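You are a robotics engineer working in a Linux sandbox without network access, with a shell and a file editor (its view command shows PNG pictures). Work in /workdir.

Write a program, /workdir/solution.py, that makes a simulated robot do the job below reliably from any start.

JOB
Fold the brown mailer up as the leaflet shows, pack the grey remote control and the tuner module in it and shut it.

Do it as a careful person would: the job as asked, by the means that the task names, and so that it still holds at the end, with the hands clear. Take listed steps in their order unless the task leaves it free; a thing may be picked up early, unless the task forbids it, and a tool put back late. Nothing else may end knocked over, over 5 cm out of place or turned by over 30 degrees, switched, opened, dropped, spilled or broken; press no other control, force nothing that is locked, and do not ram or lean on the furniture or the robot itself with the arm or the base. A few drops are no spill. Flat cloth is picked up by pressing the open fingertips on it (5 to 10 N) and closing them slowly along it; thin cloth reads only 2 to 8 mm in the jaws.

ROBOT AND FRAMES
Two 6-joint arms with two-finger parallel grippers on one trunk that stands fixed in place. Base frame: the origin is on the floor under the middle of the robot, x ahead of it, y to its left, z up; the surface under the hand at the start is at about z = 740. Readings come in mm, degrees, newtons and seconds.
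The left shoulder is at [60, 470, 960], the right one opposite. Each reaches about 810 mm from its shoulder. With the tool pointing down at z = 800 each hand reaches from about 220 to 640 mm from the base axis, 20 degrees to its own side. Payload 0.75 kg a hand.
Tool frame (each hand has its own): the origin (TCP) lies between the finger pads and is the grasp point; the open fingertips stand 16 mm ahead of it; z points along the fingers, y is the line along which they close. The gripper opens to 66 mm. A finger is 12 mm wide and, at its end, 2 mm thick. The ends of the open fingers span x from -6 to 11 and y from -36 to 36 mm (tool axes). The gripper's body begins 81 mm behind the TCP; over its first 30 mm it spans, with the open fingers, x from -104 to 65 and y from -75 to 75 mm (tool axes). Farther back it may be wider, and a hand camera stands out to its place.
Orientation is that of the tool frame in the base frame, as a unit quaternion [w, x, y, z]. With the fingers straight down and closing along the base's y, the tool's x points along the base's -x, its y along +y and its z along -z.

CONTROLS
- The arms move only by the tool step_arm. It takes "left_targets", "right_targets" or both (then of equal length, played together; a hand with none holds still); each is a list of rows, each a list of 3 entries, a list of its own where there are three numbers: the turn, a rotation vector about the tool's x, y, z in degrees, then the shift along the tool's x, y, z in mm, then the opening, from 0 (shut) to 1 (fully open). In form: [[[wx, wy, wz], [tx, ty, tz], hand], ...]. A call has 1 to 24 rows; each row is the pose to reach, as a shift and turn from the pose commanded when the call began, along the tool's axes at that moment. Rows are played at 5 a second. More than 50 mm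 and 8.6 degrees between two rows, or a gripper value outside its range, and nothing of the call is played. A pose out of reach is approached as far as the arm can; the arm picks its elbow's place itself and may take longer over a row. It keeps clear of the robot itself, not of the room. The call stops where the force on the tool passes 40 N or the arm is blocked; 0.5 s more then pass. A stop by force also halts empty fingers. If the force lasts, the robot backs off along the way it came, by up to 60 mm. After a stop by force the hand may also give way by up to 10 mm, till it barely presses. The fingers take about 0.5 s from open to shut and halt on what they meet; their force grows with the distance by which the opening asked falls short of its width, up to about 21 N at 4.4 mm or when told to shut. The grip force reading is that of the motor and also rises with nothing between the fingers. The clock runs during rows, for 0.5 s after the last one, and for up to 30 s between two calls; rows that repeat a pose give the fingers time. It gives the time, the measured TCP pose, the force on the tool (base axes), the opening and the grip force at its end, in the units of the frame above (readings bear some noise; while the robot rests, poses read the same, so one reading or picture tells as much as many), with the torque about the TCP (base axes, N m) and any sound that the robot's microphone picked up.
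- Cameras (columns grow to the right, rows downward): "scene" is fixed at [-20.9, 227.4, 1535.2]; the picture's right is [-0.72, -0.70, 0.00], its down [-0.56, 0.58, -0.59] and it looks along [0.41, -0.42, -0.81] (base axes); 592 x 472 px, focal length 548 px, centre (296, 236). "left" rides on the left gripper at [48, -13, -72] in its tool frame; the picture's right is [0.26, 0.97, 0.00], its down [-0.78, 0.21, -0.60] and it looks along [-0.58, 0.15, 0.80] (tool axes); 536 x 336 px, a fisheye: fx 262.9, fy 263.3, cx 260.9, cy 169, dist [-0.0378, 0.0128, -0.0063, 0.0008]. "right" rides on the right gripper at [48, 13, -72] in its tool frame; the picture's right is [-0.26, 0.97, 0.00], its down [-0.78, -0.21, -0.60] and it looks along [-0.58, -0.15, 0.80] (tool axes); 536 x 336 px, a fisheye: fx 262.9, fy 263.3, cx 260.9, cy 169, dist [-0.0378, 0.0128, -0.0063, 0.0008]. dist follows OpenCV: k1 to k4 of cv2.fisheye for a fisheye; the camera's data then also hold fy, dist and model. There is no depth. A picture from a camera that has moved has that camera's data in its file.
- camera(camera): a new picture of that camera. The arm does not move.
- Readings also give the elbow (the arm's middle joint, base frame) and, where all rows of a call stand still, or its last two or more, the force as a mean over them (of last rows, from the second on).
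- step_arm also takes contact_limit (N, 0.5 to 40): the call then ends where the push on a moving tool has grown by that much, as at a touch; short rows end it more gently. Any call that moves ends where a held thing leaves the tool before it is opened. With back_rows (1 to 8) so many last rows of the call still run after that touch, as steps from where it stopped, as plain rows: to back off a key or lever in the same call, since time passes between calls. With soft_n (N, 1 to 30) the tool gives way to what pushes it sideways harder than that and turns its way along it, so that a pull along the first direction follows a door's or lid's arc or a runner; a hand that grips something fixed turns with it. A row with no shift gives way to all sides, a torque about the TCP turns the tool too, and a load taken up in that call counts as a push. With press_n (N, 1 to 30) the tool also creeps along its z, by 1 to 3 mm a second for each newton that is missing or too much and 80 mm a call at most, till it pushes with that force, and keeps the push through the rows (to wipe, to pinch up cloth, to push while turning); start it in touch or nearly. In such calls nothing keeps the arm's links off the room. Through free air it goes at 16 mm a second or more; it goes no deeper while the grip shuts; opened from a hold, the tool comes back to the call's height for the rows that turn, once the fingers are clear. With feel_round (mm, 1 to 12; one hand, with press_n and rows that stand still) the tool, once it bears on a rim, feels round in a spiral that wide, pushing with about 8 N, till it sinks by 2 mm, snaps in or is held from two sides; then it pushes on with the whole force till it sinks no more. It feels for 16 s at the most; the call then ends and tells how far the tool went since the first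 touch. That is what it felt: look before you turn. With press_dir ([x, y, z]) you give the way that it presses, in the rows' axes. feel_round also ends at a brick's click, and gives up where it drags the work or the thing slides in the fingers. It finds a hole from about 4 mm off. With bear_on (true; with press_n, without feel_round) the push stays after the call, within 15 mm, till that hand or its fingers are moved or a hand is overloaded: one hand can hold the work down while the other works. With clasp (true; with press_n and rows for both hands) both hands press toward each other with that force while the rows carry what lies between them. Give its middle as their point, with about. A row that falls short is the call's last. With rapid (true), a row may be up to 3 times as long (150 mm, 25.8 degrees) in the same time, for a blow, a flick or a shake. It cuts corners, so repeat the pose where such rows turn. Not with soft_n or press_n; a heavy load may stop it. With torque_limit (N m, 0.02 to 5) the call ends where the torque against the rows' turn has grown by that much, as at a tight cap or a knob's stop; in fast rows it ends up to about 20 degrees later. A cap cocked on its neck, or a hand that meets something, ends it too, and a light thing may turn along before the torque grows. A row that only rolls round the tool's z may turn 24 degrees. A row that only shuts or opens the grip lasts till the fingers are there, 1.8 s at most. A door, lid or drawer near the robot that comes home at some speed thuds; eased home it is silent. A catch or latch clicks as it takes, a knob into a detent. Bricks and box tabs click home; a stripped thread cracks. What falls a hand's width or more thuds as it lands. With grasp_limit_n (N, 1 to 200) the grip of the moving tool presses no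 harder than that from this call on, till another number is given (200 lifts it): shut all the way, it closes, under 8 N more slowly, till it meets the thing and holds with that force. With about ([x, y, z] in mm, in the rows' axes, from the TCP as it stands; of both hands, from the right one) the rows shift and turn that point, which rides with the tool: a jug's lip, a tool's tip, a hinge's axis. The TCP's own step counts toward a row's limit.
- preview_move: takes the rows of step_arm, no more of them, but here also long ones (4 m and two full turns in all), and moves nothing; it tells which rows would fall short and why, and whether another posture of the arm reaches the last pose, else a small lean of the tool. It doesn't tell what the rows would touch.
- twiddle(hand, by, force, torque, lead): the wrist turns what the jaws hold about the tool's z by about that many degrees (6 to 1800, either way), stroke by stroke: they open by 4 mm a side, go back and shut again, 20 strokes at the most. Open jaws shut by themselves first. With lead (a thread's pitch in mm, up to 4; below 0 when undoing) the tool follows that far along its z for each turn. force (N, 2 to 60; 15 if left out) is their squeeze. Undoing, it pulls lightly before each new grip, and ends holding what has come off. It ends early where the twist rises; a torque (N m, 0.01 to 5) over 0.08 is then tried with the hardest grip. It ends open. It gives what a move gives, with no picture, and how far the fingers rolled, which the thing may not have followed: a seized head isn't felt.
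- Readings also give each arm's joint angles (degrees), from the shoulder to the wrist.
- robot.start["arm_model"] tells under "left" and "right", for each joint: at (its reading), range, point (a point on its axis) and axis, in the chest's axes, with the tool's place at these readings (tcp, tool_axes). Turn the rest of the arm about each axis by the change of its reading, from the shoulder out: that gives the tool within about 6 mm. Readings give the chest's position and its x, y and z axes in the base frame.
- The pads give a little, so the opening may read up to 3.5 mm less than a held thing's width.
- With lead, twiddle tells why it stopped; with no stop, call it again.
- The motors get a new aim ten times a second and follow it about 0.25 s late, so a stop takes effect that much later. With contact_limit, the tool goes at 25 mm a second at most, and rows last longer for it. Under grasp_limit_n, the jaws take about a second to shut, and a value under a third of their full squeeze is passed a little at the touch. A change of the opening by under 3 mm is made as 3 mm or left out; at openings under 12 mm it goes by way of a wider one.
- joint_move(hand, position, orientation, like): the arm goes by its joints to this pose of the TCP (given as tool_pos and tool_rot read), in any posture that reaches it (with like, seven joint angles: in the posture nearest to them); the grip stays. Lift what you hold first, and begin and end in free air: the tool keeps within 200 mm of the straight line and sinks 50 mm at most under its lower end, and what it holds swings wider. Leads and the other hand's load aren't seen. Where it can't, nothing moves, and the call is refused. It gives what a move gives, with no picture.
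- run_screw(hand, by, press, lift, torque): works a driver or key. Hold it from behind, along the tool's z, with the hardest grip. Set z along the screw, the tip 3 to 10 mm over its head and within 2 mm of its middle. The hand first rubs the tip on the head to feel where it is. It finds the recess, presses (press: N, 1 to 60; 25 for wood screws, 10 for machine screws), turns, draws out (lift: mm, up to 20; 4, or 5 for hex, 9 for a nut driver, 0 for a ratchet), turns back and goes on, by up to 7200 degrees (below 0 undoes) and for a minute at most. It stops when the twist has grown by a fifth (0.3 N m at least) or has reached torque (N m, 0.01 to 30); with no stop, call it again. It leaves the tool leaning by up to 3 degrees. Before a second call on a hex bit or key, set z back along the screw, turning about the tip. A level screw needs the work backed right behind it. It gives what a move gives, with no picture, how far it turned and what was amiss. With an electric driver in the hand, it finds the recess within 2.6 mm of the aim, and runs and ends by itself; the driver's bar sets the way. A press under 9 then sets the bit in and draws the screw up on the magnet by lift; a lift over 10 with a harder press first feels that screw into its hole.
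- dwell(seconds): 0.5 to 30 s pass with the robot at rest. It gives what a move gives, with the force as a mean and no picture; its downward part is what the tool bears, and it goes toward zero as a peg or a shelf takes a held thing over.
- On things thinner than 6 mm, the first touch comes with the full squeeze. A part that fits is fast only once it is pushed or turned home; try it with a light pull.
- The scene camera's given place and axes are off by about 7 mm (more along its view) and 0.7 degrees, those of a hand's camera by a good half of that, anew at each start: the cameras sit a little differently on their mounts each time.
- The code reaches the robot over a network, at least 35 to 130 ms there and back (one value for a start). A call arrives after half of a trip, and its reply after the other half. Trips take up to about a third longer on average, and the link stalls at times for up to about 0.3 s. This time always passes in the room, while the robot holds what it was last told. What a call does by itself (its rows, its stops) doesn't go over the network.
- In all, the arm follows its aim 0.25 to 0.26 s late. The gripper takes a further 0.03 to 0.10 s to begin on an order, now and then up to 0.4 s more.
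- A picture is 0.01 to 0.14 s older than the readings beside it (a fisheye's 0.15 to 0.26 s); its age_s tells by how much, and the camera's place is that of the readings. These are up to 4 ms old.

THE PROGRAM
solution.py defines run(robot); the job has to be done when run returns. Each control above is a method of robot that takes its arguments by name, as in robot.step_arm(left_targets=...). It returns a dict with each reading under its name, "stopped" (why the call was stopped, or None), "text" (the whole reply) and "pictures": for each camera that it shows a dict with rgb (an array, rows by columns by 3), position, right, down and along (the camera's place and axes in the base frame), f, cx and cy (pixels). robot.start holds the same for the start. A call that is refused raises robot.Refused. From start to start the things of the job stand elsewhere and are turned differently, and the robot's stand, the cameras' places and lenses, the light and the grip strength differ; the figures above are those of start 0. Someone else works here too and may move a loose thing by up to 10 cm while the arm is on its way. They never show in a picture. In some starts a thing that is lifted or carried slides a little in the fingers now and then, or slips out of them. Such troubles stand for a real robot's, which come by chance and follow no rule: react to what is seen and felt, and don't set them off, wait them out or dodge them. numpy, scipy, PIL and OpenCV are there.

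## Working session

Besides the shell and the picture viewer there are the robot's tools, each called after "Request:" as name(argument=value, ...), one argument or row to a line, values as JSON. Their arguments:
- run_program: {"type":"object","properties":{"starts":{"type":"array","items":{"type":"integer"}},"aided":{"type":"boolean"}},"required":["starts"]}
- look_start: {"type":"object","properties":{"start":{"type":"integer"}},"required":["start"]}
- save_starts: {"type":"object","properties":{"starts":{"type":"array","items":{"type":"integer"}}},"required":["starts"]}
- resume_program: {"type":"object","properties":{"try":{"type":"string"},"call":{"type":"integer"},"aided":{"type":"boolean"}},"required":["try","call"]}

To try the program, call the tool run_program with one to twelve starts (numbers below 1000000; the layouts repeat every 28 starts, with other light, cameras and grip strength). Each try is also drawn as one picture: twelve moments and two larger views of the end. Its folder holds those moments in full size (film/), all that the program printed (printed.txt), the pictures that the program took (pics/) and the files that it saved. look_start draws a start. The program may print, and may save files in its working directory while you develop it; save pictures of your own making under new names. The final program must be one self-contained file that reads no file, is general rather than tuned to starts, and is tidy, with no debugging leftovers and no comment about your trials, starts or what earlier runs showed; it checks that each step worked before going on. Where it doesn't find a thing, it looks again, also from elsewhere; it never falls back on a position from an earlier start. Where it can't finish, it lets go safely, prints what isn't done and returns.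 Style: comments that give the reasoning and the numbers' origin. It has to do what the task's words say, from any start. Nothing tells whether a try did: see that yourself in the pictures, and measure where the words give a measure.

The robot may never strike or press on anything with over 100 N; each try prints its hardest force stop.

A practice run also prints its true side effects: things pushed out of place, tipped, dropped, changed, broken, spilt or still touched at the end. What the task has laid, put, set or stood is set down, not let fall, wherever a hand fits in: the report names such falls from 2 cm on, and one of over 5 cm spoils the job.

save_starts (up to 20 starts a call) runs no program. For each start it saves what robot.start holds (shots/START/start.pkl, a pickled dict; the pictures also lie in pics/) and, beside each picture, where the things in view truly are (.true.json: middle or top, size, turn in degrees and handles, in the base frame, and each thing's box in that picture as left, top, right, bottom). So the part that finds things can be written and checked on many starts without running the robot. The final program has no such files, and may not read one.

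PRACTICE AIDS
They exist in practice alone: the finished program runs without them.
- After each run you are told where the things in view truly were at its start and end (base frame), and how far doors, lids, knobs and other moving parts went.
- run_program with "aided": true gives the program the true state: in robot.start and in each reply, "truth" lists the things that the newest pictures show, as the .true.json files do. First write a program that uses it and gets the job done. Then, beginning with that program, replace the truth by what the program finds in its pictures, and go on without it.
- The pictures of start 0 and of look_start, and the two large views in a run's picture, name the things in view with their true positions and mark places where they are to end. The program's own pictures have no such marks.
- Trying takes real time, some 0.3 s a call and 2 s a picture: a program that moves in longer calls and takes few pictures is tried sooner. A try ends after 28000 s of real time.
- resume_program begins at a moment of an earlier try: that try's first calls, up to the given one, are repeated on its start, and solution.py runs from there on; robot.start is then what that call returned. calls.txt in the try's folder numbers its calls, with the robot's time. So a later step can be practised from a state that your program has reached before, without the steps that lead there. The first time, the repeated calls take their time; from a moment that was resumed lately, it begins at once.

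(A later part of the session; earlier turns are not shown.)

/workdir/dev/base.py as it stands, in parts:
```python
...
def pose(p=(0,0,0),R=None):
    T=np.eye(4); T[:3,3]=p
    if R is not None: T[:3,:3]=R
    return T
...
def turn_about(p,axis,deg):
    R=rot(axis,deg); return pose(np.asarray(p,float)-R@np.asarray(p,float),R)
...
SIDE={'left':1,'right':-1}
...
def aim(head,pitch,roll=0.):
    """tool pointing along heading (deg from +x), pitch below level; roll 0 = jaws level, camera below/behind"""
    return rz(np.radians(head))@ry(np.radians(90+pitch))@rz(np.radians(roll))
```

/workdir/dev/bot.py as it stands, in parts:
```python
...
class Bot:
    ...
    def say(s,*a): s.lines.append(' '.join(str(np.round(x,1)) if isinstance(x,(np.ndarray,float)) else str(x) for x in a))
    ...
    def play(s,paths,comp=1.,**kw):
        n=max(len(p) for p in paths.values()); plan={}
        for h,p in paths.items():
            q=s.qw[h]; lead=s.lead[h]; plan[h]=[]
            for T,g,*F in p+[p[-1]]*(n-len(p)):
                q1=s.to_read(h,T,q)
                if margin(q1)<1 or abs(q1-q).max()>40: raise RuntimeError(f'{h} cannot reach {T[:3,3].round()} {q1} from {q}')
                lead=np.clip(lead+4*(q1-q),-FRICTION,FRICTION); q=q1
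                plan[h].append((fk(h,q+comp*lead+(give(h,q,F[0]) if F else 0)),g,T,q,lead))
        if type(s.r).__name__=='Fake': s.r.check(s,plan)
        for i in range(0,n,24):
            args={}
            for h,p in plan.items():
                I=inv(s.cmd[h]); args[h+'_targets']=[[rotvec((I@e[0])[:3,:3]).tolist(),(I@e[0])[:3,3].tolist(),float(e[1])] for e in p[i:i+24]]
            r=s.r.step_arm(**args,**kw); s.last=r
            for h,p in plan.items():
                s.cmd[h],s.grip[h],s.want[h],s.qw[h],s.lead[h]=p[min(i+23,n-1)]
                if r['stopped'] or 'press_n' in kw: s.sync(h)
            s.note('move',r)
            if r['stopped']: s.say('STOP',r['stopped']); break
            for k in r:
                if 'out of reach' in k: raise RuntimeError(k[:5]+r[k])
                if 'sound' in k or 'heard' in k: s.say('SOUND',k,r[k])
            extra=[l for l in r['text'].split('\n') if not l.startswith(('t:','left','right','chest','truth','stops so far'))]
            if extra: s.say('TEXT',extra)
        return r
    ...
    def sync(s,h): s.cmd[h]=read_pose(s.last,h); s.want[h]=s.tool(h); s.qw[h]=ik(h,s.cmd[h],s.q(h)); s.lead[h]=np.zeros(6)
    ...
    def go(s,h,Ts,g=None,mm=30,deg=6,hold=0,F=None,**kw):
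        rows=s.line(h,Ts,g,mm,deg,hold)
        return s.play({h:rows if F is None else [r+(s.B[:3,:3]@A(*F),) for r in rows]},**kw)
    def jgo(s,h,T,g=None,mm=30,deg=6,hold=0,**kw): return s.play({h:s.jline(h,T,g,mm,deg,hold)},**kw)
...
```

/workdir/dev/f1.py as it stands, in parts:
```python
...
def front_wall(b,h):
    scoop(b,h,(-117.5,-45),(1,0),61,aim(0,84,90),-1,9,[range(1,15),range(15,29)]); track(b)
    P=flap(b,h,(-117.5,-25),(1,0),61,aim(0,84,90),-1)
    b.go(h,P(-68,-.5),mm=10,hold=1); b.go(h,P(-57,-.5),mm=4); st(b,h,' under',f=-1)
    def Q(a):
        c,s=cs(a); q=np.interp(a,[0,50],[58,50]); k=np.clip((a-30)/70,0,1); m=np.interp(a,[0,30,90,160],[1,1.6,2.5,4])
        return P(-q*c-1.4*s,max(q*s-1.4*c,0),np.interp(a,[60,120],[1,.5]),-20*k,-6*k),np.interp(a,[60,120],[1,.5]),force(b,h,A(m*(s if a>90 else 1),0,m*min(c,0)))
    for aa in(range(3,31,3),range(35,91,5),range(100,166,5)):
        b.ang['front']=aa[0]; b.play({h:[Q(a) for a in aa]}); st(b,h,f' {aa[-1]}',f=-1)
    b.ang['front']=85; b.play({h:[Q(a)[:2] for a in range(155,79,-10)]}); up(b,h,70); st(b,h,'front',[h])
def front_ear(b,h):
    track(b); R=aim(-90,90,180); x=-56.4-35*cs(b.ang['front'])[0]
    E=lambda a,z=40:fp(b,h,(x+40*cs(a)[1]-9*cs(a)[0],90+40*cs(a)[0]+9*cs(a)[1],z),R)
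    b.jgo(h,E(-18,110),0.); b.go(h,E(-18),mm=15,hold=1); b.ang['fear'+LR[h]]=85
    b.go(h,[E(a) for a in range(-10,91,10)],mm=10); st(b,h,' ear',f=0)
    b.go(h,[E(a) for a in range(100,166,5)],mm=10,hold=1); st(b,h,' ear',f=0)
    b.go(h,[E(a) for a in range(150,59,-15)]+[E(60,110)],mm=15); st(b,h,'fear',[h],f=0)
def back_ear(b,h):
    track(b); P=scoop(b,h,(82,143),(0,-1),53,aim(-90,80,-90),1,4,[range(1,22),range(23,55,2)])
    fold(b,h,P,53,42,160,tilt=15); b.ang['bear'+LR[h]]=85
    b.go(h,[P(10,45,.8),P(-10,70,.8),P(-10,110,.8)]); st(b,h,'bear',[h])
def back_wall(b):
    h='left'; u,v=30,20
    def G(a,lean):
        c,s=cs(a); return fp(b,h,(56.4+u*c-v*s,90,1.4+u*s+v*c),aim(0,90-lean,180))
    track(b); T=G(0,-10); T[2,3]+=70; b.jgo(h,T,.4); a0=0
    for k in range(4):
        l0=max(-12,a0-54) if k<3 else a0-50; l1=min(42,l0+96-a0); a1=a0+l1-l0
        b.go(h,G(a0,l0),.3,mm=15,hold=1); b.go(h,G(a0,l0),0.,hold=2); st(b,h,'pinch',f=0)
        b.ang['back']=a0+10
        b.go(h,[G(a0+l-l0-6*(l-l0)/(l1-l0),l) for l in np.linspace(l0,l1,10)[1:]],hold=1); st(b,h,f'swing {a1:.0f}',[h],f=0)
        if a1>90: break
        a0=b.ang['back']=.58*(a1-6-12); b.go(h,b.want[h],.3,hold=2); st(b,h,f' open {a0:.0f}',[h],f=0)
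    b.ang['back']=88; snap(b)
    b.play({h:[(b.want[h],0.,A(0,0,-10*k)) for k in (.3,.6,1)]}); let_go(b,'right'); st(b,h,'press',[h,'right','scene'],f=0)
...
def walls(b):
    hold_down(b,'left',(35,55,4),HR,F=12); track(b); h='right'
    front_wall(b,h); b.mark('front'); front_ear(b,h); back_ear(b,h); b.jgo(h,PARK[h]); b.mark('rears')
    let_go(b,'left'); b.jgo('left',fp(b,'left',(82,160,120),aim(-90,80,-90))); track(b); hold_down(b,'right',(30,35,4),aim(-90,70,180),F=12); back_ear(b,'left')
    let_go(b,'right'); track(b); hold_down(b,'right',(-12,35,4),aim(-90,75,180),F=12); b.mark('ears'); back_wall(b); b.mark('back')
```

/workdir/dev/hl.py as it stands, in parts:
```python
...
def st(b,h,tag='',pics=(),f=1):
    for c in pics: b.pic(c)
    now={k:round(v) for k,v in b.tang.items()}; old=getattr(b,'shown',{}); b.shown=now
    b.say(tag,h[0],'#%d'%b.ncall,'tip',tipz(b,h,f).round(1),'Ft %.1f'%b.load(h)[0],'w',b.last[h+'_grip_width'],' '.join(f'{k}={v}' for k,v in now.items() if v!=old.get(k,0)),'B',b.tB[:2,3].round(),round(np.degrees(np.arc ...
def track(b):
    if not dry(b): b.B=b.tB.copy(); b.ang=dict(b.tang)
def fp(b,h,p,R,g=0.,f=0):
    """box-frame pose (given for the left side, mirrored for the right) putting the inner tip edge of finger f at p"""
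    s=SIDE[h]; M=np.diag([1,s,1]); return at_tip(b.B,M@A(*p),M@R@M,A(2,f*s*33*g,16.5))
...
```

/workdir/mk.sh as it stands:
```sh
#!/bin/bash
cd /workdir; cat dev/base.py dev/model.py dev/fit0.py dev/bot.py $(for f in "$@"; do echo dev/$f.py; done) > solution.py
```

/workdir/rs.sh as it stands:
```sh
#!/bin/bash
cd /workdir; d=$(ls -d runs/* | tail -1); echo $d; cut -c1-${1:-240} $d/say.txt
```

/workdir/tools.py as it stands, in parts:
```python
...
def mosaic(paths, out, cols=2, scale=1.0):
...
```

```bash
cd /workdir; ls runs | tail -5; ls runs/027_start10 runs/027_start10/film; ls v pics; cat dev/fit0.py; cat tools.py; cat shots/10/pics/000_scene.true.json | head -c 3500
```

```text
023_start10
024_start10
025_start10
026_start10
027_start10
runs/027_start10:
calls.txt
film
film.png
log.pkl
pics
printed.txt
say.txt
solution.py
states.pkl

runs/027_start10/film:
00_89s.png
01_89s.png
02_101s.png
03_108s.png
04_121s.png
05_128s.png
06_144s.png
07_152s.png
08_170s.png
09_179s.png
10_200s.png
11_201s.png
pics:

v:
a.png
b.png
from scipy.ndimage import map_coordinates
def flat_outline(step=4.):
    polys={n:np.array(PANELS[n][3],np.float32) for n in PANELS}; P=[];N=[]
    for n,poly in polys.items():
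        sg=np.sign(cv2.contourArea(poly,True))
        for a,b in zip(poly,np.roll(poly,-1,0)):
            L=np.linalg.norm(b-a)
            if L<3: continue
            t=(b-a)/L; nn=sg*A(t[1],-t[0]); k=max(1,int(L/step))
            for i in range(k):
                p=a+(b-a)*(i+.5)/k
                if all(cv2.pointPolygonTest(o,tuple(map(float,p+nn*d)),True)<-1 for o in polys.values() for d in(2,5)): P.append(p);N.append(nn)
    return np.array(P,float),np.array(N)
OUT,OUTN=flat_outline()
def brownness(rgb):
    f=cv2.GaussianBlur(rgb.astype(np.float32),(0,0),.7)
    return (f[...,0]-f[...,1])+0.0*(f[...,1]-f[...,2])
def flat_matches(pic,C,B,rad,mask=None):
    rgb=pic['rgb'].astype(np.float32); H,W=rgb.shape[:2]
    P=xf(B,np.c_[OUT,np.full(len(OUT),CARD)]); Tn=np.c_[-OUTN[:,1],OUTN[:,0],0*OUTN[:,0]]@B[:3,:3].T; Nn=np.c_[OUTN,0*OUTN[:,0]]@B[:3,:3].T
    uv=project(pic,C,P); t=project(pic,C,P+Tn)-uv; o=project(pic,C,P+Nn)-uv
    n=np.c_[t[:,1],-t[:,0]]; n/=np.linalg.norm(n,axis=1,keepdims=True); n*=np.sign((n*o).sum(1))[:,None]
    ok=(uv[:,0]>3)&(uv[:,0]<W-4)&(uv[:,1]>3)&(uv[:,1]<H-4)&(((P-C[:3,3])@C[:3,2])>10)
    s=np.arange(-rad-4,rad+4.01,.5); Q=uv[:,None]+n[:,None]*s[None,:,None]
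    S=np.stack([map_coordinates(rgb[...,c],[Q[...,1],Q[...,0]],order=1,mode='nearest') for c in range(3)],-1)
    R=S[...,0]; card=(S[...,0]-S[...,1]>0.06*S[...,0])&(S[...,1]-S[...,2]>.08*S[...,0])&(R>70)
    g=R[:,6:-10]-R[:,10:-6]; sc=g*card[:,2:-14]*(~card[:,13:-3]|(R[:,12:-4]<.6*R[:,2:-14]))
    if mask is not None:
        m=map_coordinates(mask.astype(np.uint8),[Q[...,1],Q[...,0]],order=0,cval=1)>0; sc=sc*~m[:,8:-8]
    k=np.argmax(sc*np.exp(-(s[8:-8]/rad)**2),1); i=np.arange(len(k)); ok&=sc[i,k]>15
    k=np.clip(k,1,g.shape[1]-2); den=g[i,k-1]-2*g[i,k]+g[i,k+1]; sub=np.clip(np.where(den<0,.5*(g[i,k-1]-g[i,k+1])/np.minimum(den,-1e-6),0),-1,1)
    d=s[8:-8][k]+.5*sub
    return P[ok],(uv+n*d[:,None])[ok],n[ok]
def finger_mask(rgb):
    d=(cv2.GaussianBlur(rgb,(0,0),1).max(-1)<62).astype(np.uint8); d=cv2.morphologyEx(d,cv2.MORPH_OPEN,np.ones((7,7),np.uint8))
    return cv2.dilate(d,np.ones((9,9),np.uint8))>0
def fit_cam(pic,B,C0=None,rads=(40,30,20,12,8,5,3,3)):
    C0=cam_pose(pic) if C0 is None else C0; x=np.zeros(6); mask=finger_mask(pic['rgb'])
    mk=lambda x:C0@pose(x[:3],fromvec(x[3:]))
    for rad in rads:
        P,uv,n=flat_matches(pic,mk(x),B,rad,mask)
        f=lambda x:np.r_[((project(pic,mk(x),P)-uv)*n).sum(1),x[:3]/20*rad/3,x[3:]/6*rad/3]
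        r=least_squares(f,x,loss='cauchy',f_scale=rad/5); x=r.x
    e=r.fun[:-6]; sd=np.sqrt(np.diag(inv(r.jac.T@r.jac)))*.5
    return mk(x),len(e),np.median(abs(e)),sd
import cv2, numpy as np, sys
def mosaic(paths, out, cols=2, scale=1.0):
    ims=[cv2.imread(p) if isinstance(p,str) else p for p in paths]
    ims=[cv2.resize(i,None,fx=scale,fy=scale,interpolation=cv2.INTER_CUBIC if scale>1 else cv2.INTER_AREA) for i in ims]
    h=max(i.shape[0] for i in ims); w=max(i.shape[1] for i in ims)
    rows=(len(ims)+cols-1)//cols
    M=np.zeros((rows*h,cols*w,3),np.uint8)
    for k,i in enumerate(ims):
        M[(k//cols)*h:(k//cols)*h+i.shape[0],(k%cols)*w:(k%cols)*w+i.shape[1]]=i
    cv2.imwrite(out,M)
if __name__=='__main__':
    mosaic(sys.argv[4:],sys.argv[1],int(sys.argv[2]),float(sys.argv[3]))
{"time_s": 0.0, "things": [{"name": "brown mailer", "centre": [372.0, -4.0, 741.0], "size": [186.0, 113.0, 3.0], "yaw": -90.0, "tilt": 0, "foot_top_z": [740.0, 743.0], "box": [242, 228, 347, 321]}, {"name": "grey remote control", "centre": [371.0, -353.0, 749.0], "size": [42.0, 132.0, 17.0], "yaw": 87.0, "tilt": 0, "foot_top_z": [740.0, 757.0], "box": [319, 143, 387, 169]}, {"name": "brown mailer inside", "top": [376.0, -3.0, 743.0], "size": [142.0, 86.0], "yaw": -90.0}, {"name": "tuner module", "centre": [395.0, 300.0, 748.0], "size": [40.0, 80.0, 17.0], "yaw": 51.0, "tilt": 0, "foot_top_z": [740.0, 757.0], "box": [174, 391, 227, 456]}, {"name": "brown mailer right front ear", "centre": [287.0, -119.0, 741.0], "handles": [[291.0, -139.0, 741.0]], "moves": "turns", "axis": [-1.0, -0.01, 0.0], "pivot": [284.0, -94.0, 741.0], "now": -0.0, "shut_open": [90.0, 0.0], "box": [348, 225, 383, 250]}, {"name": "brown mailer right outer wall", "centre": [372.0, -128.0, 741.0], "moves": "turns",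 "axis": [-1.0, -0.01, 0.0], "pivot": [372.0, -97.0, 741.0], "now": -0.0, "shut_open": [90.0, 0.0], "box": [283, 207, 356, 242]}, {"name": "brown mailer right wall top", "centre": [373.0, -161.0, 741.0], "moves": "turns", "axis": [-1.0, -0.01, 0.0], "pivot": [373.0, -158.0, 741.0], "now": 0.0, "shut_open": [90.0, 0.0], "box": [296, 206, 355, 220]}, {"name": "brown mailer right inner wall", "centre": [373.0, -195.0, 741.0], "handles": [[373.0, -217.0, 741.0]], "moves": "turns", "axis": [-1.0, -0.01, 0.0], "pivot": [373.0, -165.0, 741.0], "now": 0.0, "shut_open": [90.0, 0.0], "box": [297, 188, 361, 217]}, {"name": "brown mailer left front ear", "centre": [285.0, 111.0, 741.0], "handles": [[289.0, 130.0, 741.0]], "moves": "turns", "axis": [1.0, 0.01, 0.0], "pivot": [283.0, 86.0, 741.0], "now": -0.0, "shut_open": [90.0, 0.0], "box": [308, 320, 354, 355]}, {"name": "brown mailer front wall", "centre": [285.0, -4.0, 741.0], "moves": "turns", "axis": [-0.01, 1.0, 0.0], "pivot": [315.0, -4.0, 741.0], "now": 0.0, "shut_open": [90.0, 0.0], "box": [315, 243, 382, 331]}, {"name": "brown mailer left outer wall", "centre": [371.0, 120.0, 741.0], "moves": "turns", "axis": [1.0, 0.01, 0.0], "pivot": [371.0, 90.0, 741.0], "now": -0.0, "shut_open": [90.0, 0.0], "box": [226, 304, 315, 355]}, {"name": "brown mailer right back ear", "centre": [458.0, -118.0, 741.0], "handles": [[454.0, -137.0, 741.0]], "moves": "turns", "axis": [-1.0, -0.01, 0.0], "pivot": [460.0, -93.0, 741.0], "now": 0.0, "shut_open": [90.0, 0.0], "box": [251, 207, 290, 229]}, {"name": "brown mailer left wall top", "centre": [370.0, 154.0, 741.0], "moves": "turns", "axis": [1.0, 0.01, 0.0], "pivot": [370.0, 151.0, 741.0], "now": 0.0, "shut_open": [90.0, 0.0], "box": [227, 334, 300, 357]}, {"name": "brown mailer left inner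 wall", "centre": [370.0, 188.0, 741.0], "handles": [[370.0, 210.0, 741.0]], "moves": "turns", "axis": [1.0, 0.01, 0.0], "pivot": [370.0, 158.0, 741.0], "now": 0.0, "shut_open": [90.0, 0.0], "box": [212, 337, 298, 391]}, {"name": "brown mailer back wall", "centre": [459.0, -3.0, 741.0], "moves": "turns", "axis": [0.01, -1.0, 0.0], "pivot": [428.0, -3.0, 741.0], "now": -0.0, "shut_open": [90.0, 0.0], "box": [206, 223, 282, 303]}, {"name": "brown mailer left back ear", "centre": [456.0, 112.0, 741.0], "handles": [[452.0, 131.0, 741.0]], "moves": "turns", "axis": [1.0, 0.01, 0.0], "pivot": [459.0, 87.0, 741.0], "now": 0.0, "shut_open": [90.0, 0.0], "box": [201, 294, 242, 327]}]}
```

View /workdir/start0/pics/000_scene.png

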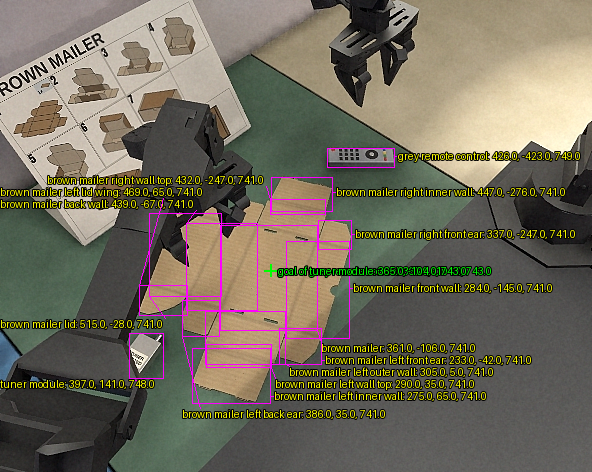

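```bash
cd /workdir; sed -i 's/(-117.5,-45),(1,0),61/(-117.5,40),(1,0),61/; s/P=flap(b,h,(-117.5,-25)/P=flap(b,h,(-117.5,30)/; s/(30,35,4),aim(-90,70,180)/(25,45,4),aim(-90,62,180)/; s/l1=min(42,l0+96-a0)/l1=min(36 if k==0 else 42,l0+96-a0)/' dev/f1.py; ./mk.sh hl f1 m; python3 dry.py 10 8 cal
```

```text
58 ['front_wall:395', 'walls:425'] 14 rroot/front:5@8 
81 ['fold:372', 'back_ear:406'] 9  margin 11
104 ['fold:372', 'back_ear:406'] 9 l/r:9@6 
115 ['back_wall:415', 'walls:427'] 6  margin 10
116 ['back_wall:415', 'walls:427'] 3  margin 10
117 ['back_wall:417', 'walls:427'] 10 lbody/front:3@8 lbody/fearL:6@8 
119 ['back_wall:419', 'walls:427'] 3 lbody/front:3@0 lbody/fearL:6@0 
123 ['back_wall:417', 'walls:427'] 17 lbody/front:5@16 lbody/fearL:7@16 
125 ['back_wall:419', 'walls:427'] 3 lbody/front:5@0 lbody/fearL:7@0 
dry ok 82 calls
```

```bash
cd /workdir; sed -i 's/l0=max(-12,a0-54) if k<3 else a0-50; l1=min(36 if k==0 else 42,l0+96-a0)/l0=max(-14,a0-56) if k<3 else a0-52; l1=min(34 if k==0 else 38,l0+96-a0)/; s/(25,45,4),aim(-90,62,180)/(10,48,4),aim(-90,60,180)/' dev/f1.py; ./mk.sh hl f1 m; python3 dry.py 10 8 cal
```

```text
58 ['front_wall:395', 'walls:425'] 14 rroot/front:5@8 
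81 ['fold:372', 'back_ear:406'] 9  margin 11
90 ['hold_down:350', 'walls:426'] 5 rroot/fearR:-1@4 
91 ['hold_down:351', 'walls:426'] 4 rroot/fearR:-1@0 
95 ['scoop:381', 'back_ear:405'] 3 rroot/fearR:-1@0 
98 ['scoop:384', 'back_ear:405'] 2 rroot/fearR:-1@0 
108 ['let_go:353', 'walls:427'] 3 rroot/fearR:-1@0 
115 ['back_wall:415', 'walls:427'] 6  margin 8
116 ['back_wall:415', 'walls:427'] 3  margin 8
117 ['back_wall:417', 'walls:427'] 10 lbody/front:7@8 
119 ['back_wall:419', 'walls:427'] 3 lbody/front:7@0 
121 ['back_wall:415', 'walls:427'] 9  margin 11
122 ['back_wall:415', 'walls:427'] 3  margin 11
dry ok 83 calls
```

```bash
cd /workdir; sed -i 's/(10,48,4),aim(-90,60,180)/(26,52,4),aim(-90,58,180)/' dev/f1.py; ./mk.sh hl f1 m; python3 dry.py 10 8 cal
```

```text
58 ['front_wall:395', 'walls:425'] 14 rroot/front:5@8 
81 ['fold:372', 'back_ear:406'] 9  margin 11
115 ['back_wall:415', 'walls:427'] 6  margin 8
116 ['back_wall:415', 'walls:427'] 3  margin 8
117 ['back_wall:417', 'walls:427'] 10 lbody/front:7@8 
119 ['back_wall:419', 'walls:427'] 3 lbody/front:7@0 
121 ['back_wall:415', 'walls:427'] 9  margin 11
122 ['back_wall:415', 'walls:427'] 3  margin 11
dry ok 83 calls
```

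Request:
resume_program(
  try="008_start10",
  call=42,
  aided=true,
)

```text
start 10: the program ran to its end; ended at 271 s after 103 calls; force stops 2, the hardest at 40 N; side effects: none; picture: runs/028_start10/film.png
truly, at the start (base frame, mm): brown mailer middle [372.0, -4.0, 741.0], turned -90.0 degrees; grey remote control middle [371.0, -353.0, 749.0], turned 87.0 degrees; brown mailer inside top [376.0, -3.0, 743.0], turned -90.0 degrees; tuner module middle [395.0, 300.0, 748.0], turned 51.0 degrees; brown mailer right front ear middle [287.0, -119.0, 741.0], turned to -0.0 degrees (shut 90.0, open 0.0); brown mailer right outer wall middle [372.0, -128.0, 741.0], turned to -0.0 degrees (shut 90.0, open 0.0); brown mailer right wall top middle [373.0, -161.0, 741.0], turned to 0.0 degrees (shut 90.0, open 0.0); brown mailer right inner wall middle [373.0, -195.0, 741.0], turned to 0.0 degrees (shut 90.0, open 0.0); brown mailer left front ear middle [285.0, 111.0, 741.0], turned to -0.0 degrees (shut 90.0, open 0.0); brown mailer front wall middle [285.0, -4.0, 741.0], turned to 0.0 degrees (shut 90.0, open 0.0); brown mailer left outer wall middle [371.0, 120.0, 741.0], turned to -0.0 degrees (shut 90.0, open 0.0); brown mailer right back ear middle [458.0, -118.0, 741.0], turned to 0.0 degrees (shut 90.0, open 0.0); brown mailer left wall top middle [370.0, 154.0, 741.0], turned to 0.0 degrees (shut 90.0, open 0.0); brown mailer left inner wall middle [370.0, 188.0, 741.0], turned to 0.0 degrees (shut 90.0, open 0.0); brown mailer back wall middle [459.0, -3.0, 741.0], turned to -0.0 degrees (shut 90.0, open 0.0); brown mailer left back ear middle [456.0, 112.0, 741.0], turned to 0.0 degrees (shut 90.0, open 0.0)
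truly, at the end (base frame, mm): brown mailer middle [410.0, 36.0, 742.0], turned -81.0 degrees; grey remote control middle [371.0, -353.0, 749.0], turned 87.0 degrees; brown mailer inside top [414.0, 37.0, 744.0], turned -81.0 degrees; tuner module middle [395.0, 301.0, 748.0], turned 54.0 degrees; brown mailer left outer wall middle [391.0, 159.0, 742.0], turned to 0.2 degrees (shut 90.0, open 0.0); brown mailer left back ear middle [477.0, 162.0, 743.0], turned to 0.8 degrees (shut 90.0, open 0.0); brown mailer left wall top middle [386.0, 192.0, 743.0], turned to 0.2 degrees (shut 90.0, open 0.0); brown mailer front wall middle [348.0, 27.0, 773.0], turned to 77.3 degrees (shut 90.0, open 0.0); brown mailer right front ear middle [373.0, -85.0, 773.0], turned to 18.5 degrees (shut 90.0, open 0.0); brown mailer left front ear middle [325.0, 139.0, 770.0], turned to -13.8 degrees (shut 90.0, open 0.0); brown mailer left inner wall middle [381.0, 225.0, 743.0], turned to 0.2 degrees (shut 90.0, open 0.0); brown mailer back wall middle [496.0, 49.0, 742.0], turned to 2.1 degrees (shut 90.0, open 0.0); brown mailer right outer wall middle [428.0, -87.0, 742.0], turned to 0.1 degrees (shut 90.0, open 0.0); brown mailer right wall top middle [433.0, -120.0, 742.0], turned to -0.2 degrees (shut 90.0, open 0.0); brown mailer left lid wing middle [565.0, 165.0, 743.0], turned to 0.8 degrees (shut 90.0, open 0.0); brown mailer right back ear middle [512.0, -65.0, 742.0], turned to 0.1 degrees (shut 90.0, open 0.0)
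truly, parts that move: brown mailer right front ear turns from 90 (shut) to 0 (open) degrees: -0 at the start, -35.7 to 23.8 on the way, 18.5 at the end; brown mailer right outer wall turns from 90 (shut) to 0 (open) degrees: -0 at the start, -12.9 to 0.3 on the way, 0.1 at the end; brown mailer right wall top turns from 90 (shut) to 0 (open) degrees: 0 at the start, -0.6 to 9 on the way, -0.2 at the end; brown mailer right inner wall turns from 90 (shut) to 0 (open) degrees: 0 at the start, 0 to 1.2 on the way, 0.2 at the end; brown mailer left front ear turns from 90 (shut) to 0 (open) degrees: -0 at the start, -35.7 to 0.1 on the way, -13.8 at the end; brown mailer front wall turns from 90 (shut) to 0 (open) degrees: 0 at the start, 0 to 148.2 on the way, 77.3 at the end; brown mailer left outer wall turns from 90 (shut) to 0 (open) degrees: -0 at the start, -0.1 to 7.2 on the way, 0.2 at the end; brown mailer right back ear turns from 90 (shut) to 0 (open) degrees: 0 at the start, 0 to 0.1 on the way, 0.1 at the end
```

```bash
cd /workdir; ./rs.sh 150
```

```text
runs/028_start10
hold l #45 tip [34.4 54.7  4.7] Ft 0.2 w 0.0  B [372.  -4.] 0
shut r #49 tip [-114.2   41.3    0.5] Ft -7.4 w 58.5  B [376.  -4.] 3
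 14 7.6 r #50 tip [-113.5   42.3    7.4] Ft -7.7 w 57.1 front=7 B [376.  -4.] 3
 28 7.0 r #51 tip [-111.4   42.8   18.3] Ft -7.9 w 51.2 front=17 B [376.  -5.] 3
 off r #54 tip [-126.9   40.8   27.7] Ft -0.5 w 66.1 front=1 B [376.  -5.] 3
 under r #56 tip [-121.1   28.6    0.4] Ft -1.2 w 66.1  B [376.  -5.] 3
 30 r #57 tip [-118.7   28.8   15.1] Ft -3.8 w 66.1 front=15 B [376.  -5.] 3
 90 r #58 tip [-61.   30.9  45.2] Ft -2.6 w 51.0 front=90 B [376.  -4.] 3
STOP stopped in row 14 (right hand): the force on the tool passed its limit at 40 N (the readings are from after the stop); the commanded pose is now 
 165 r #59 tip [-22.8  28.9  28.8] Ft 0.0 w 38.6 fearL=-36 fearR=-36 front=148 B [376.  -4.] 3
front r #62 tip [-11.7  32.1 116.7] Ft -0.2 w 52.1 fearL=-15 fearR=-15 front=78 B [376.  -4.] 3
MARK front call 62
 ear r #66 tip [-35.3 108.1  36.1] Ft -0.7 w 0.0 outerL=3 fearR=24 outerR=-13 topR=9 innerR=1 front=121 bearL=3 B [378.   6.] 1
STOP stopped in row 5 (right hand): the force on the tool passed its limit at 40 N (the readings are from after the stop); the commanded pose is now t
 ear r #67 tip [-37.3  99.1  36.3] Ft 0.1 w 0.0  B [378.  14.] -1
fear r #69 tip [-35.3 122.6  99. ] Ft 0.5 w 0.0 fearL=-14 outerL=7 fearR=3 outerR=0 topR=1 front=95 back=18 bearL=8 wingL=7 B [378. -10.] 5
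shut r #73 tip [ 77.5 122.2   3.8] Ft 1.4 w 52.1 outerL=0 fearR=18 topR=0 innerR=0 front=78 back=2 bearL=1 wingR=1 B [408.  30.] 10
 21 10.2 r #74 tip [68.  90.3 17.9] Ft 0.3 w 0.0  B [409.  35.] 9
 53 9.8 r #75 tip [71.8 80.6 41.3] Ft 0.3 w 0.0  B [409.  35.] 9
 off r #78 tip [ 81.7 153.   39.1] Ft 0.5 w 66.1  B [409.  35.] 9
 under r #79 tip [ 79.7 138.1   6. ] Ft -0.1 w 52.9  B [409.  35.] 9
 up r #80 tip [ 77.9 114.6  27.9] Ft 0.1 w 52.9  B [409.  35.] 9
 up r #81 tip [78.5 91.8 40.2] Ft -0.1 w 52.9  B [409.  35.] 9
 folded r #83 tip [82.6 52.7 13.2] Ft 0.3 w 52.9  B [409.  35.] 9
bear r #85 tip [ 80.4 103.5 102.4] Ft 0.3 w 52.9  B [409.  35.] 9
MARK rears call 86
hold r #92 tip [25.9 51.6  6.1] Ft -0.6 w 0.0 lid=-2 wingL=1 B [409.  35.] 9
shut l #96 tip [ 83.3 113.3  22.9] Ft -1.0 w 48.2  B [409.  35.] 9
 21 0.0 l #97 tip [82.4 89.5 45.9] Ft -1.4 w 0.3  B [409.  35.] 9
 53 0.1 l #98 tip [85.3 80.  69.4] Ft -1.6 w 0.3  B [409.  35.] 9
 off l #101 tip [ 90.9 146.5  62.2] Ft -1.5 w 65.5  B [409.  35.] 9
 under l #102 tip [ 91.  131.6  30.3] Ft -0.9 w 52.6  B [409.  35.] 9
 up l #103 tip [ 92.5 108.9  54.8] Ft -1.4 w 52.6  B [409.  35.] 9
 up l #104 tip [91.9 86.6 66.4] Ft -1.5 w 52.6  B [409.  35.] 9
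 folded l #106 tip [95.3 44.3 41.5] Ft -1.1 w 52.6  B [409.  35.] 9
bear l #108 tip [ 92.3 100.2 127.3] Ft -1.9 w 52.6  B [409.  35.] 9
hold r #113 tip [-13.7  35.1   4.7] Ft -0.4 w 0.0 front=77 back=1 B [410.  36.] 9
MARK ears call 113
pinch l #117 tip [100.7  83.1  44.5] Ft -1.4 w 0.0  B [410.  36.] 9
swing 48 l #119 tip [75.9 85.2 56.1] Ft -1.4 w 0.0  B [410.  36.] 9
 open 17 l #121 tip [76.5 85.3 56.5] Ft -1.4 w 19.9  B [410.  36.] 9
pinch l #123 tip [91.4 85.9 53.9] Ft -1.6 w 0.0  B [410.  36.] 9
swing 69 l #125 tip [63.7 85.6 58.8] Ft -1.4 w 0.0  B [410.  36.] 9
 open 30 l #127 tip [63.4 86.8 57.9] Ft -1.4 w 19.9  B [410.  36.] 9
pinch l #129 tip [85.5 86.4 57.3] Ft -1.7 w 0.0  B [410.  36.] 9
swing 82 l #131 tip [56.8 84.7 58.1] Ft -1.4 w 0.0  B [410.  36.] 9
 open 37 l #133 tip [56.8 85.5 57.5] Ft -1.4 w 19.9  B [410.  36.] 9
pinch l #135 tip [80.4 85.4 58.8] Ft -1.7 w 0.0  B [410.  36.] 9
swing 90 l #137 tip [53.2 84.8 56.3] Ft -2.0 w 0.0  B [410.  36.] 9
 open 42 l #139 tip [53.8 86.2 55.8] Ft -2.0 w 19.9  B [410.  36.] 9
press l #145 tip [42.  94.4 38.1] Ft -1.7 w 0.0 back=2 B [410.  36.] 9
MARK back call 145
```

```bash
cd /workdir; ls runs/028_start10/film; sed -n 58,70p runs/028_start10/calls.txt | cut -c1-100; python3 -c "
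from dv import *
import glob
fs=sorted(glob.glob('runs/028_start10/film/*'))
im=cv2.imread(fs[3]); print(im.shape)
mosaic([cv2.imread(f) for f in fs[2:6]],'v/a.png',2,0.8)
"
```

```text
00_89s.png
01_95s.png
02_109s.png
03_123s.png
04_138s.png
05_156s.png
06_166s.png
07_186s.png
08_209s.png
09_232s.png
10_261s.png
11_271s.png
58 123.2 s step_arm
59 126.6 s step_arm
60 128.9 s step_arm
61 130.1 s step_arm
62 130.3 s camera
63 135.8 s step_arm
64 137.8 s step_arm
65 139.7 s step_arm
66 142.5 s step_arm
67 144.1 s step_arm
68 147.5 s step_arm
69 147.7 s camera
70 151.5 s step_arm
(400, 640, 3)
```

View /workdir/v/a.png

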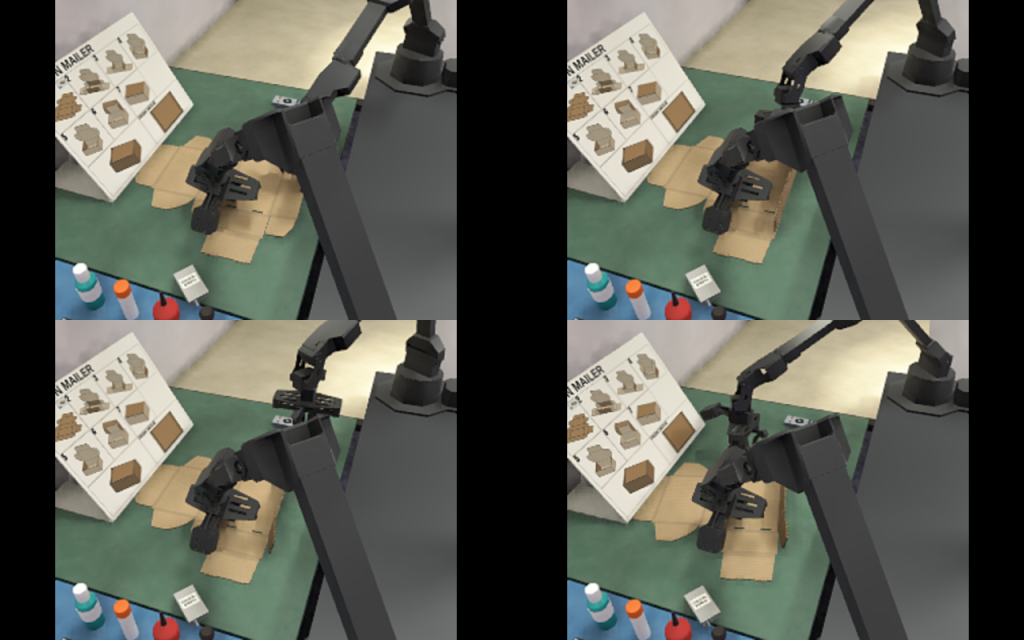

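```bash
cd /workdir; python3 - <<'E'
import re
s=open('dev/bot.py').read()
s=s.replace("""                if r['stopped'] or 'press_n' in kw: s.sync(h)
""","""                if 'press_n' in kw: s.sync(h)
            if r['stopped']:
                for h in SIDE: s.sync(h)
""").replace("s.say('STOP',r['stopped'])","s.say('STOP',r['stopped'][:70])")
open('dev/bot.py','w').write(s)
s=open('dev/f1.py').read()
a=s.index('def front_ear'); b=s.index('def back_ear')
s=s[:a]+'''def front_ear(b,h,roll=90):
    track(b); th=b.ang['front']; W=turn_about((-56.4,0,1.4),(0,1,0),th); u,v=41,38
    def E(a,du=0):
        T=W@turn_about((0,90,1.4),(1,0,0),a)@pose((-56.4-u-du,90+v,1.4),aim(0,0,roll)); return fp(b,h,T[:3,3],T[:3,:3])
    e=b.ang['fear'+LR[h]]
    b.jgo(h,E(e,60),.5); b.go(h,E(e),mm=15,hold=1); b.go(h,E(e),0.,hold=2); st(b,h,'pinch',f=0); b.ang['fear'+LR[h]]=85
    b.go(h,[E(a) for a in np.linspace(e,90,16)[1:]],deg=8); st(b,h,' ear',f=0)
    b.go(h,[E(a) for a in range(97,156,7)],deg=8,hold=1); st(b,h,' ear',[h],f=0)
    b.go(h,[E(a) for a in range(146,80,-7)],deg=8); b.go(h,E(83),.3,hold=1); b.go(h,E(83,50)); st(b,h,'fear',[h],f=0)
'''+s[b:]
s=s.replace("range(100,166,5)):","range(95,146,5)):").replace("range(155,79,-10)","range(135,69,-10)")
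open('dev/f1.py','w').write(s)
E
for r in 90 -90; do sed -i "s/def front_ear(b,h,roll=[-0-9]*)/def front_ear(b,h,roll=$r)/; s/    track(b); th=b.ang\['front'\]/    b.ang['front']=76; track(b); th=b.ang['front']/" dev/f1.py; sed -i "s/e=b.ang\['fear'+LR\[h\]\]/e=b.ang.get('fear'+LR[h],0)/" dev/f1.py; ./mk.sh hl f1 m; python3 dry.py 10 8 cal; done
```

```text
66 ['front_ear:406', 'walls:429'] 10  margin 9
85 ['fold:374', 'back_ear:410'] 9  margin 11
119 ['back_wall:419', 'walls:431'] 6  margin 8
120 ['back_wall:419', 'walls:431'] 3  margin 8
121 ['back_wall:421', 'walls:431'] 10 lbody/front:3@8 lbody/fearL:5@8 
123 ['back_wall:423', 'walls:431'] 3 lbody/front:3@0 lbody/fearL:5@0 
125 ['back_wall:419', 'walls:431'] 9  margin 11
126 ['back_wall:419', 'walls:431'] 3  margin 11
127 ['back_wall:421', 'walls:431'] 10 lbody/front:5@8 lbody/fearL:7@8 
129 ['back_wall:423', 'walls:431'] 3 lbody/front:5@0 lbody/fearL:7@0 
dry ok 86 calls
62 ['front_ear:404', 'walls:429'] 30  margin 9
64 ['front_ear:404', 'walls:429'] 6  margin 7
65 ['front_ear:404', 'walls:429'] 3  margin 7
85 ['fold:374', 'back_ear:410'] 9  margin 11
119 ['back_wall:419', 'walls:431'] 6  margin 8
120 ['back_wall:419', 'walls:431'] 3  margin 8
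121 ['back_wall:421', 'walls:431'] 10 lbody/front:3@8 lbody/fearL:5@8 
123 ['back_wall:423', 'walls:431'] 3 lbody/front:3@0 lbody/fearL:5@0 
125 ['back_wall:419', 'walls:431'] 9  margin 11
126 ['back_wall:419', 'walls:431'] 3  margin 11
127 ['back_wall:421', 'walls:431'] 10 lbody/front:5@8 lbody/fearL:7@8 
129 ['back_wall:423', 'walls:431'] 3 lbody/front:5@0 lbody/fearL:7@0 
dry ok 86 calls
```

```bash
cd /workdir; sed -i "s/def front_ear(b,h,roll=[-0-9]*)/def front_ear(b,h,roll=90)/; s/l1=min(34 if k==0 else 38,/l1=min(30 if k==0 else 35 if k==1 else 38,/" dev/f1.py; ./mk.sh hl f1 m; python3 dry.py 10 8 cal | grep -v margin
```

```text
127 ['back_wall:421', 'walls:431'] 10 lbody/front:8@8 
129 ['back_wall:423', 'walls:431'] 3 lbody/front:8@0 
133 ['back_wall:421', 'walls:431'] 10 lbody/front:8@8 
135 ['back_wall:423', 'walls:431'] 3 lbody/front:8@0 
139 ['back_wall:421', 'walls:431'] 19 lbody/lid:6@0 lbody/wingL:5@0 
dry ok 86 calls
```

Request:
resume_program(
  try="008_start10",
  call=42,
  aided=true,
)

```text
start 10: the program ran to its end; ended at 276 s after 107 calls; force stops 0; side effects: none; picture: runs/029_start10/film.png
truly, at the start (base frame, mm): brown mailer middle [372.0, -4.0, 741.0], turned -90.0 degrees; grey remote control middle [371.0, -353.0, 749.0], turned 87.0 degrees; brown mailer inside top [376.0, -3.0, 743.0], turned -90.0 degrees; tuner module middle [395.0, 300.0, 748.0], turned 51.0 degrees; brown mailer right front ear middle [287.0, -119.0, 741.0], turned to -0.0 degrees (shut 90.0, open 0.0); brown mailer right outer wall middle [372.0, -128.0, 741.0], turned to -0.0 degrees (shut 90.0, open 0.0); brown mailer right wall top middle [373.0, -161.0, 741.0], turned to 0.0 degrees (shut 90.0, open 0.0); brown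 mailer right inner wall middle [373.0, -195.0, 741.0], turned to 0.0 degrees (shut 90.0, open 0.0); brown mailer left front ear middle [285.0, 111.0, 741.0], turned to -0.0 degrees (shut 90.0, open 0.0); brown mailer front wall middle [285.0, -4.0, 741.0], turned to 0.0 degrees (shut 90.0, open 0.0); brown mailer left outer wall middle [371.0, 120.0, 741.0], turned to -0.0 degrees (shut 90.0, open 0.0); brown mailer right back ear middle [458.0, -118.0, 741.0], turned to 0.0 degrees (shut 90.0, open 0.0); brown mailer left wall top middle [370.0, 154.0, 741.0], turned to 0.0 degrees (shut 90.0, open 0.0); brown mailer left inner wall middle [370.0, 188.0, 741.0], turned to 0.0 degrees (shut 90.0, open 0.0); brown mailer back wall middle [459.0, -3.0, 741.0], turned to -0.0 degrees (shut 90.0, open 0.0); brown mailer left back ear middle [456.0, 112.0, 741.0], turned to 0.0 degrees (shut 90.0, open 0.0)
truly, at the end (base frame, mm): brown mailer middle [375.0, -2.0, 751.0], turned -87.0 degrees; grey remote control middle [371.0, -353.0, 749.0], turned 87.0 degrees; brown mailer inside top [379.0, -2.0, 752.0], turned -87.0 degrees; tuner module middle [395.0, 300.0, 748.0], turned 51.0 degrees; brown mailer left outer wall middle [369.0, 122.0, 751.0], turned to 0.0 degrees (shut 90.0, open 0.0); brown mailer left back ear middle [454.0, 93.0, 768.0], turned to 86.9 degrees (shut 90.0, open 0.0); brown mailer left wall top middle [367.0, 155.0, 751.0], turned to -0.0 degrees (shut 90.0, open 0.0); brown mailer right front ear middle [345.0, -99.0, 792.0], turned to 78.5 degrees (shut 90.0, open 0.0); brown mailer front wall middle [315.0, -5.0, 790.0], turned to 72.5 degrees (shut 90.0, open 0.0); brown mailer left front ear middle [307.0, 109.0, 789.0], turned to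 -5.7 degrees (shut 90.0, open 0.0); brown mailer left inner wall middle [365.0, 189.0, 751.0], turned to -0.0 degrees (shut 90.0, open 0.0); brown mailer right outer wall middle [382.0, -126.0, 751.0], turned to 0.1 degrees (shut 90.0, open 0.0); brown mailer back wall middle [462.0, 2.0, 743.0], turned to 12.5 degrees (shut 90.0, open 0.0); brown mailer right back ear middle [463.0, -89.0, 768.0], turned to 87.1 degrees (shut 90.0, open 0.0); brown mailer right wall top middle [384.0, -160.0, 751.0], turned to -0.0 degrees (shut 90.0, open 0.0); brown mailer left lid wing middle [542.0, 111.0, 747.0], turned to 0.1 degrees (shut 90.0, open 0.0)
truly, parts that move: brown mailer right front ear turns from 90 (shut) to 0 (open) degrees: -0 at the start, -15.9 to 151.3 on the way, 78.5 at the end; brown mailer right outer wall turns from 90 (shut) to 0 (open) degrees: -0 at the start, -0 to 0.1 on the way, 0.1 at the end; brown mailer right wall top turns from 90 (shut) to 0 (open) degrees: 0 at the start, 0 to 0 on the way, -0 at the end; brown mailer right inner wall turns from 90 (shut) to 0 (open) degrees: 0 at the start, 0 to 0 on the way, -0 at the end; brown mailer left front ear turns from 90 (shut) to 0 (open) degrees: -0 at the start, -15.9 to 0.1 on the way, -5.7 at the end; brown mailer front wall turns from 90 (shut) to 0 (open) degrees: 0 at the start, 0 to 143.3 on the way, 72.5 at the end; brown mailer left outer wall turns from 90 (shut) to 0 (open) degrees: -0 at the start, -0 to 0.2 on the way, 0 at the end; brown mailer right back ear turns from 90 (shut) to 0 (open) degrees: 0 at the start, 0 to 166.2 on the way, 87.1 at the end
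```

```bash
cd /workdir; ./rs.sh 150
```

```text
runs/029_start10
hold l #45 tip [34.1 54.6  4.7] Ft 0.3 w 0.0  B [372.  -4.] 0
shut r #49 tip [-114.    40.3    0.3] Ft -7.4 w 58.5  B [376.  -4.] 2
 14 7.7 r #50 tip [-113.5   40.7    7.2] Ft -7.5 w 57.7 front=6 B [376.  -4.] 2
 28 6.8 r #51 tip [-111.3   41.6   18.7] Ft -7.9 w 52.6 front=17 B [376.  -5.] 2
 off r #54 tip [-126.2   41.2   27.8] Ft -0.3 w 65.5 front=1 B [376.  -5.] 2
 under r #56 tip [-120.    29.     0.3] Ft -1.0 w 66.1  B [376.  -5.] 2
 30 r #57 tip [-117.7   29.2   16.2] Ft -3.8 w 66.1 front=16 B [376.  -5.] 2
 90 r #58 tip [-59.2  31.7  44.6] Ft -2.4 w 51.0 front=92 B [376.  -4.] 2
 145 r #59 tip [-23.9  31.3  31.4] Ft -2.4 w 35.8 fearL=-16 fearR=-16 front=143 B [376.  -4.] 2
front r #62 tip [-15.8  30.7 116.3] Ft -0.4 w 57.4 fearL=-6 fearR=-6 front=73 B [376.  -4.] 2
MARK front call 62
pinch r #65 tip [-70.8 125.6  39.6] Ft 0.1 w 2.2 fearR=-5 front=74 B [376.  -4.] 2
 ear r #66 tip [-34.9  90.6  50.7] Ft -0.4 w 2.2 fearR=89 front=73 B [376.  -4.] 2
 ear r #68 tip [-51.3  58.9  45.4] Ft 0.3 w 2.2 fearR=151 front=75 B [376.  -4.] 2
fear r #72 tip [-49.1  95.6  96.8] Ft -0.1 w 20.2 fearR=79 front=73 B [376.  -4.] 2
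shut r #77 tip [ 82.3 141.9   0.5] Ft 2.9 w 60.2  B [376.  -4.] 2
 21 2.2 r #78 tip [ 81.3 140.7  11.1] Ft 3.3 w 58.0 bearR=12 B [376.  -4.] 2
 53 3.8 r #79 tip [ 81.8 128.4  36.1] Ft 2.8 w 58.2 bearR=42 B [376.  -4.] 2
 off r #82 tip [ 79.8 152.   40.1] Ft -0.0 w 66.1 bearR=16 B [376.  -4.] 2
 under r #83 tip [ 77.5 136.9   6.7] Ft -0.4 w 52.9  B [376.  -4.] 2
 up r #84 tip [ 80.5 117.2  28.5] Ft 0.3 w 53.2 bearR=50 B [376.  -4.] 2
 up r #85 tip [81.2 95.3 38.4] Ft 0.3 w 53.2 bearR=83 B [376.  -4.] 2
 folded r #87 tip [82.3 53.  12.5] Ft 0.1 w 53.2 bearR=166 B [376.  -4.] 2
bear r #89 tip [ 79.  101.  101.6] Ft -0.2 w 52.9 bearR=87 B [376.  -4.] 2
MARK rears call 90
hold r #96 tip [25.  50.9  5.7] Ft -0.7 w 0.0  B [376.  -4.] 2
shut l #100 tip [ 82.3 144.9  -0.3] Ft -2.9 w 63.3  B [376.  -4.] 2
 21 3.0 l #101 tip [ 81.9 144.1  10.1] Ft -3.2 w 62.2 bearL=11 B [376.  -4.] 2
 53 3.6 l #102 tip [ 82.3 132.3  34.8] Ft -3.0 w 62.7 bearL=42 B [376.  -4.] 2
 off l #105 tip [ 79.8 152.6  38.4] Ft -0.3 w 65.5 bearL=18 B [376.  -4.] 2
 under l #106 tip [ 79.4 138.8   7.1] Ft 0.1 w 52.6 bearL=19 B [376.  -4.] 2
 up l #107 tip [ 80.3 117.1  28.4] Ft -0.4 w 52.9 bearL=54 B [376.  -4.] 2
 up l #108 tip [81.  94.6 39. ] Ft -0.3 w 52.9 bearL=90 B [376.  -4.] 2
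 folded l #110 tip [81.9 51.4 15.2] Ft -0.1 w 52.6 bearL=164 B [376.  -4.] 2
bear l #112 tip [ 79.9 101.5 102.1] Ft 0.0 w 52.4 bearL=87 B [376.  -4.] 2
hold r #117 tip [-13.3  34.7   4.2] Ft -0.4 w 0.0  B [376.  -4.] 2
MARK ears call 117
pinch l #121 tip [88.3 90.5 18.3] Ft -0.4 w 2.2 bearL=92 B [377.  -4.] 2
swing 44 l #123 tip [73.7 97.2 28.9] Ft -1.6 w 2.2 front=72 back=21 bearL=90 B [373.  -2.] 4
 open 15 l #125 tip [65.  89.4 29.3] Ft 0.2 w 20.2 back=2 bearL=88 B [372.  -2.] 4
pinch l #127 tip [80.8 95.4 25.9] Ft -0.9 w 2.2 back=0 lid=2 bearL=93 B [372.  -2.] 4
swing 64 l #129 tip [65.6 96.5 39.5] Ft -1.9 w 2.2 back=30 lid=-1 bearL=90 B [372.  -2.] 4
 open 27 l #131 tip [54.3 87.  38.9] Ft 0.3 w 20.2 back=7 bearL=91 B [372.  -2.] 4
pinch l #133 tip [76.9 94.5 30.8] Ft -1.0 w 2.2 fearR=78 back=6 lid=-2 B [374.  -3.] 3
swing 79 l #135 tip [57.  94.9 40.7] Ft -1.8 w 2.0 back=40 bearL=89 B [374.  -3.] 3
 open 35 l #137 tip [44.8 89.9 34.8] Ft 0.3 w 19.9 back=9 bearL=87 B [374.  -3.] 3
pinch l #139 tip [69.5 93.3 33. ] Ft -0.5 w 2.2 bearL=92 B [374.  -3.] 3
swing 90 l #141 tip [47.8 93.5 37.5] Ft -1.2 w 2.2 back=47 bearL=90 B [374.  -3.] 3
 open 42 l #143 tip [38.  89.8 31.5] Ft 0.4 w 20.2 back=12 bearL=87 B [374.  -3.] 3
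press l #149 tip [26.4 98.1 13.9] Ft 0.2 w 0.0  B [375.  -2.] 3
MARK back call 149
```

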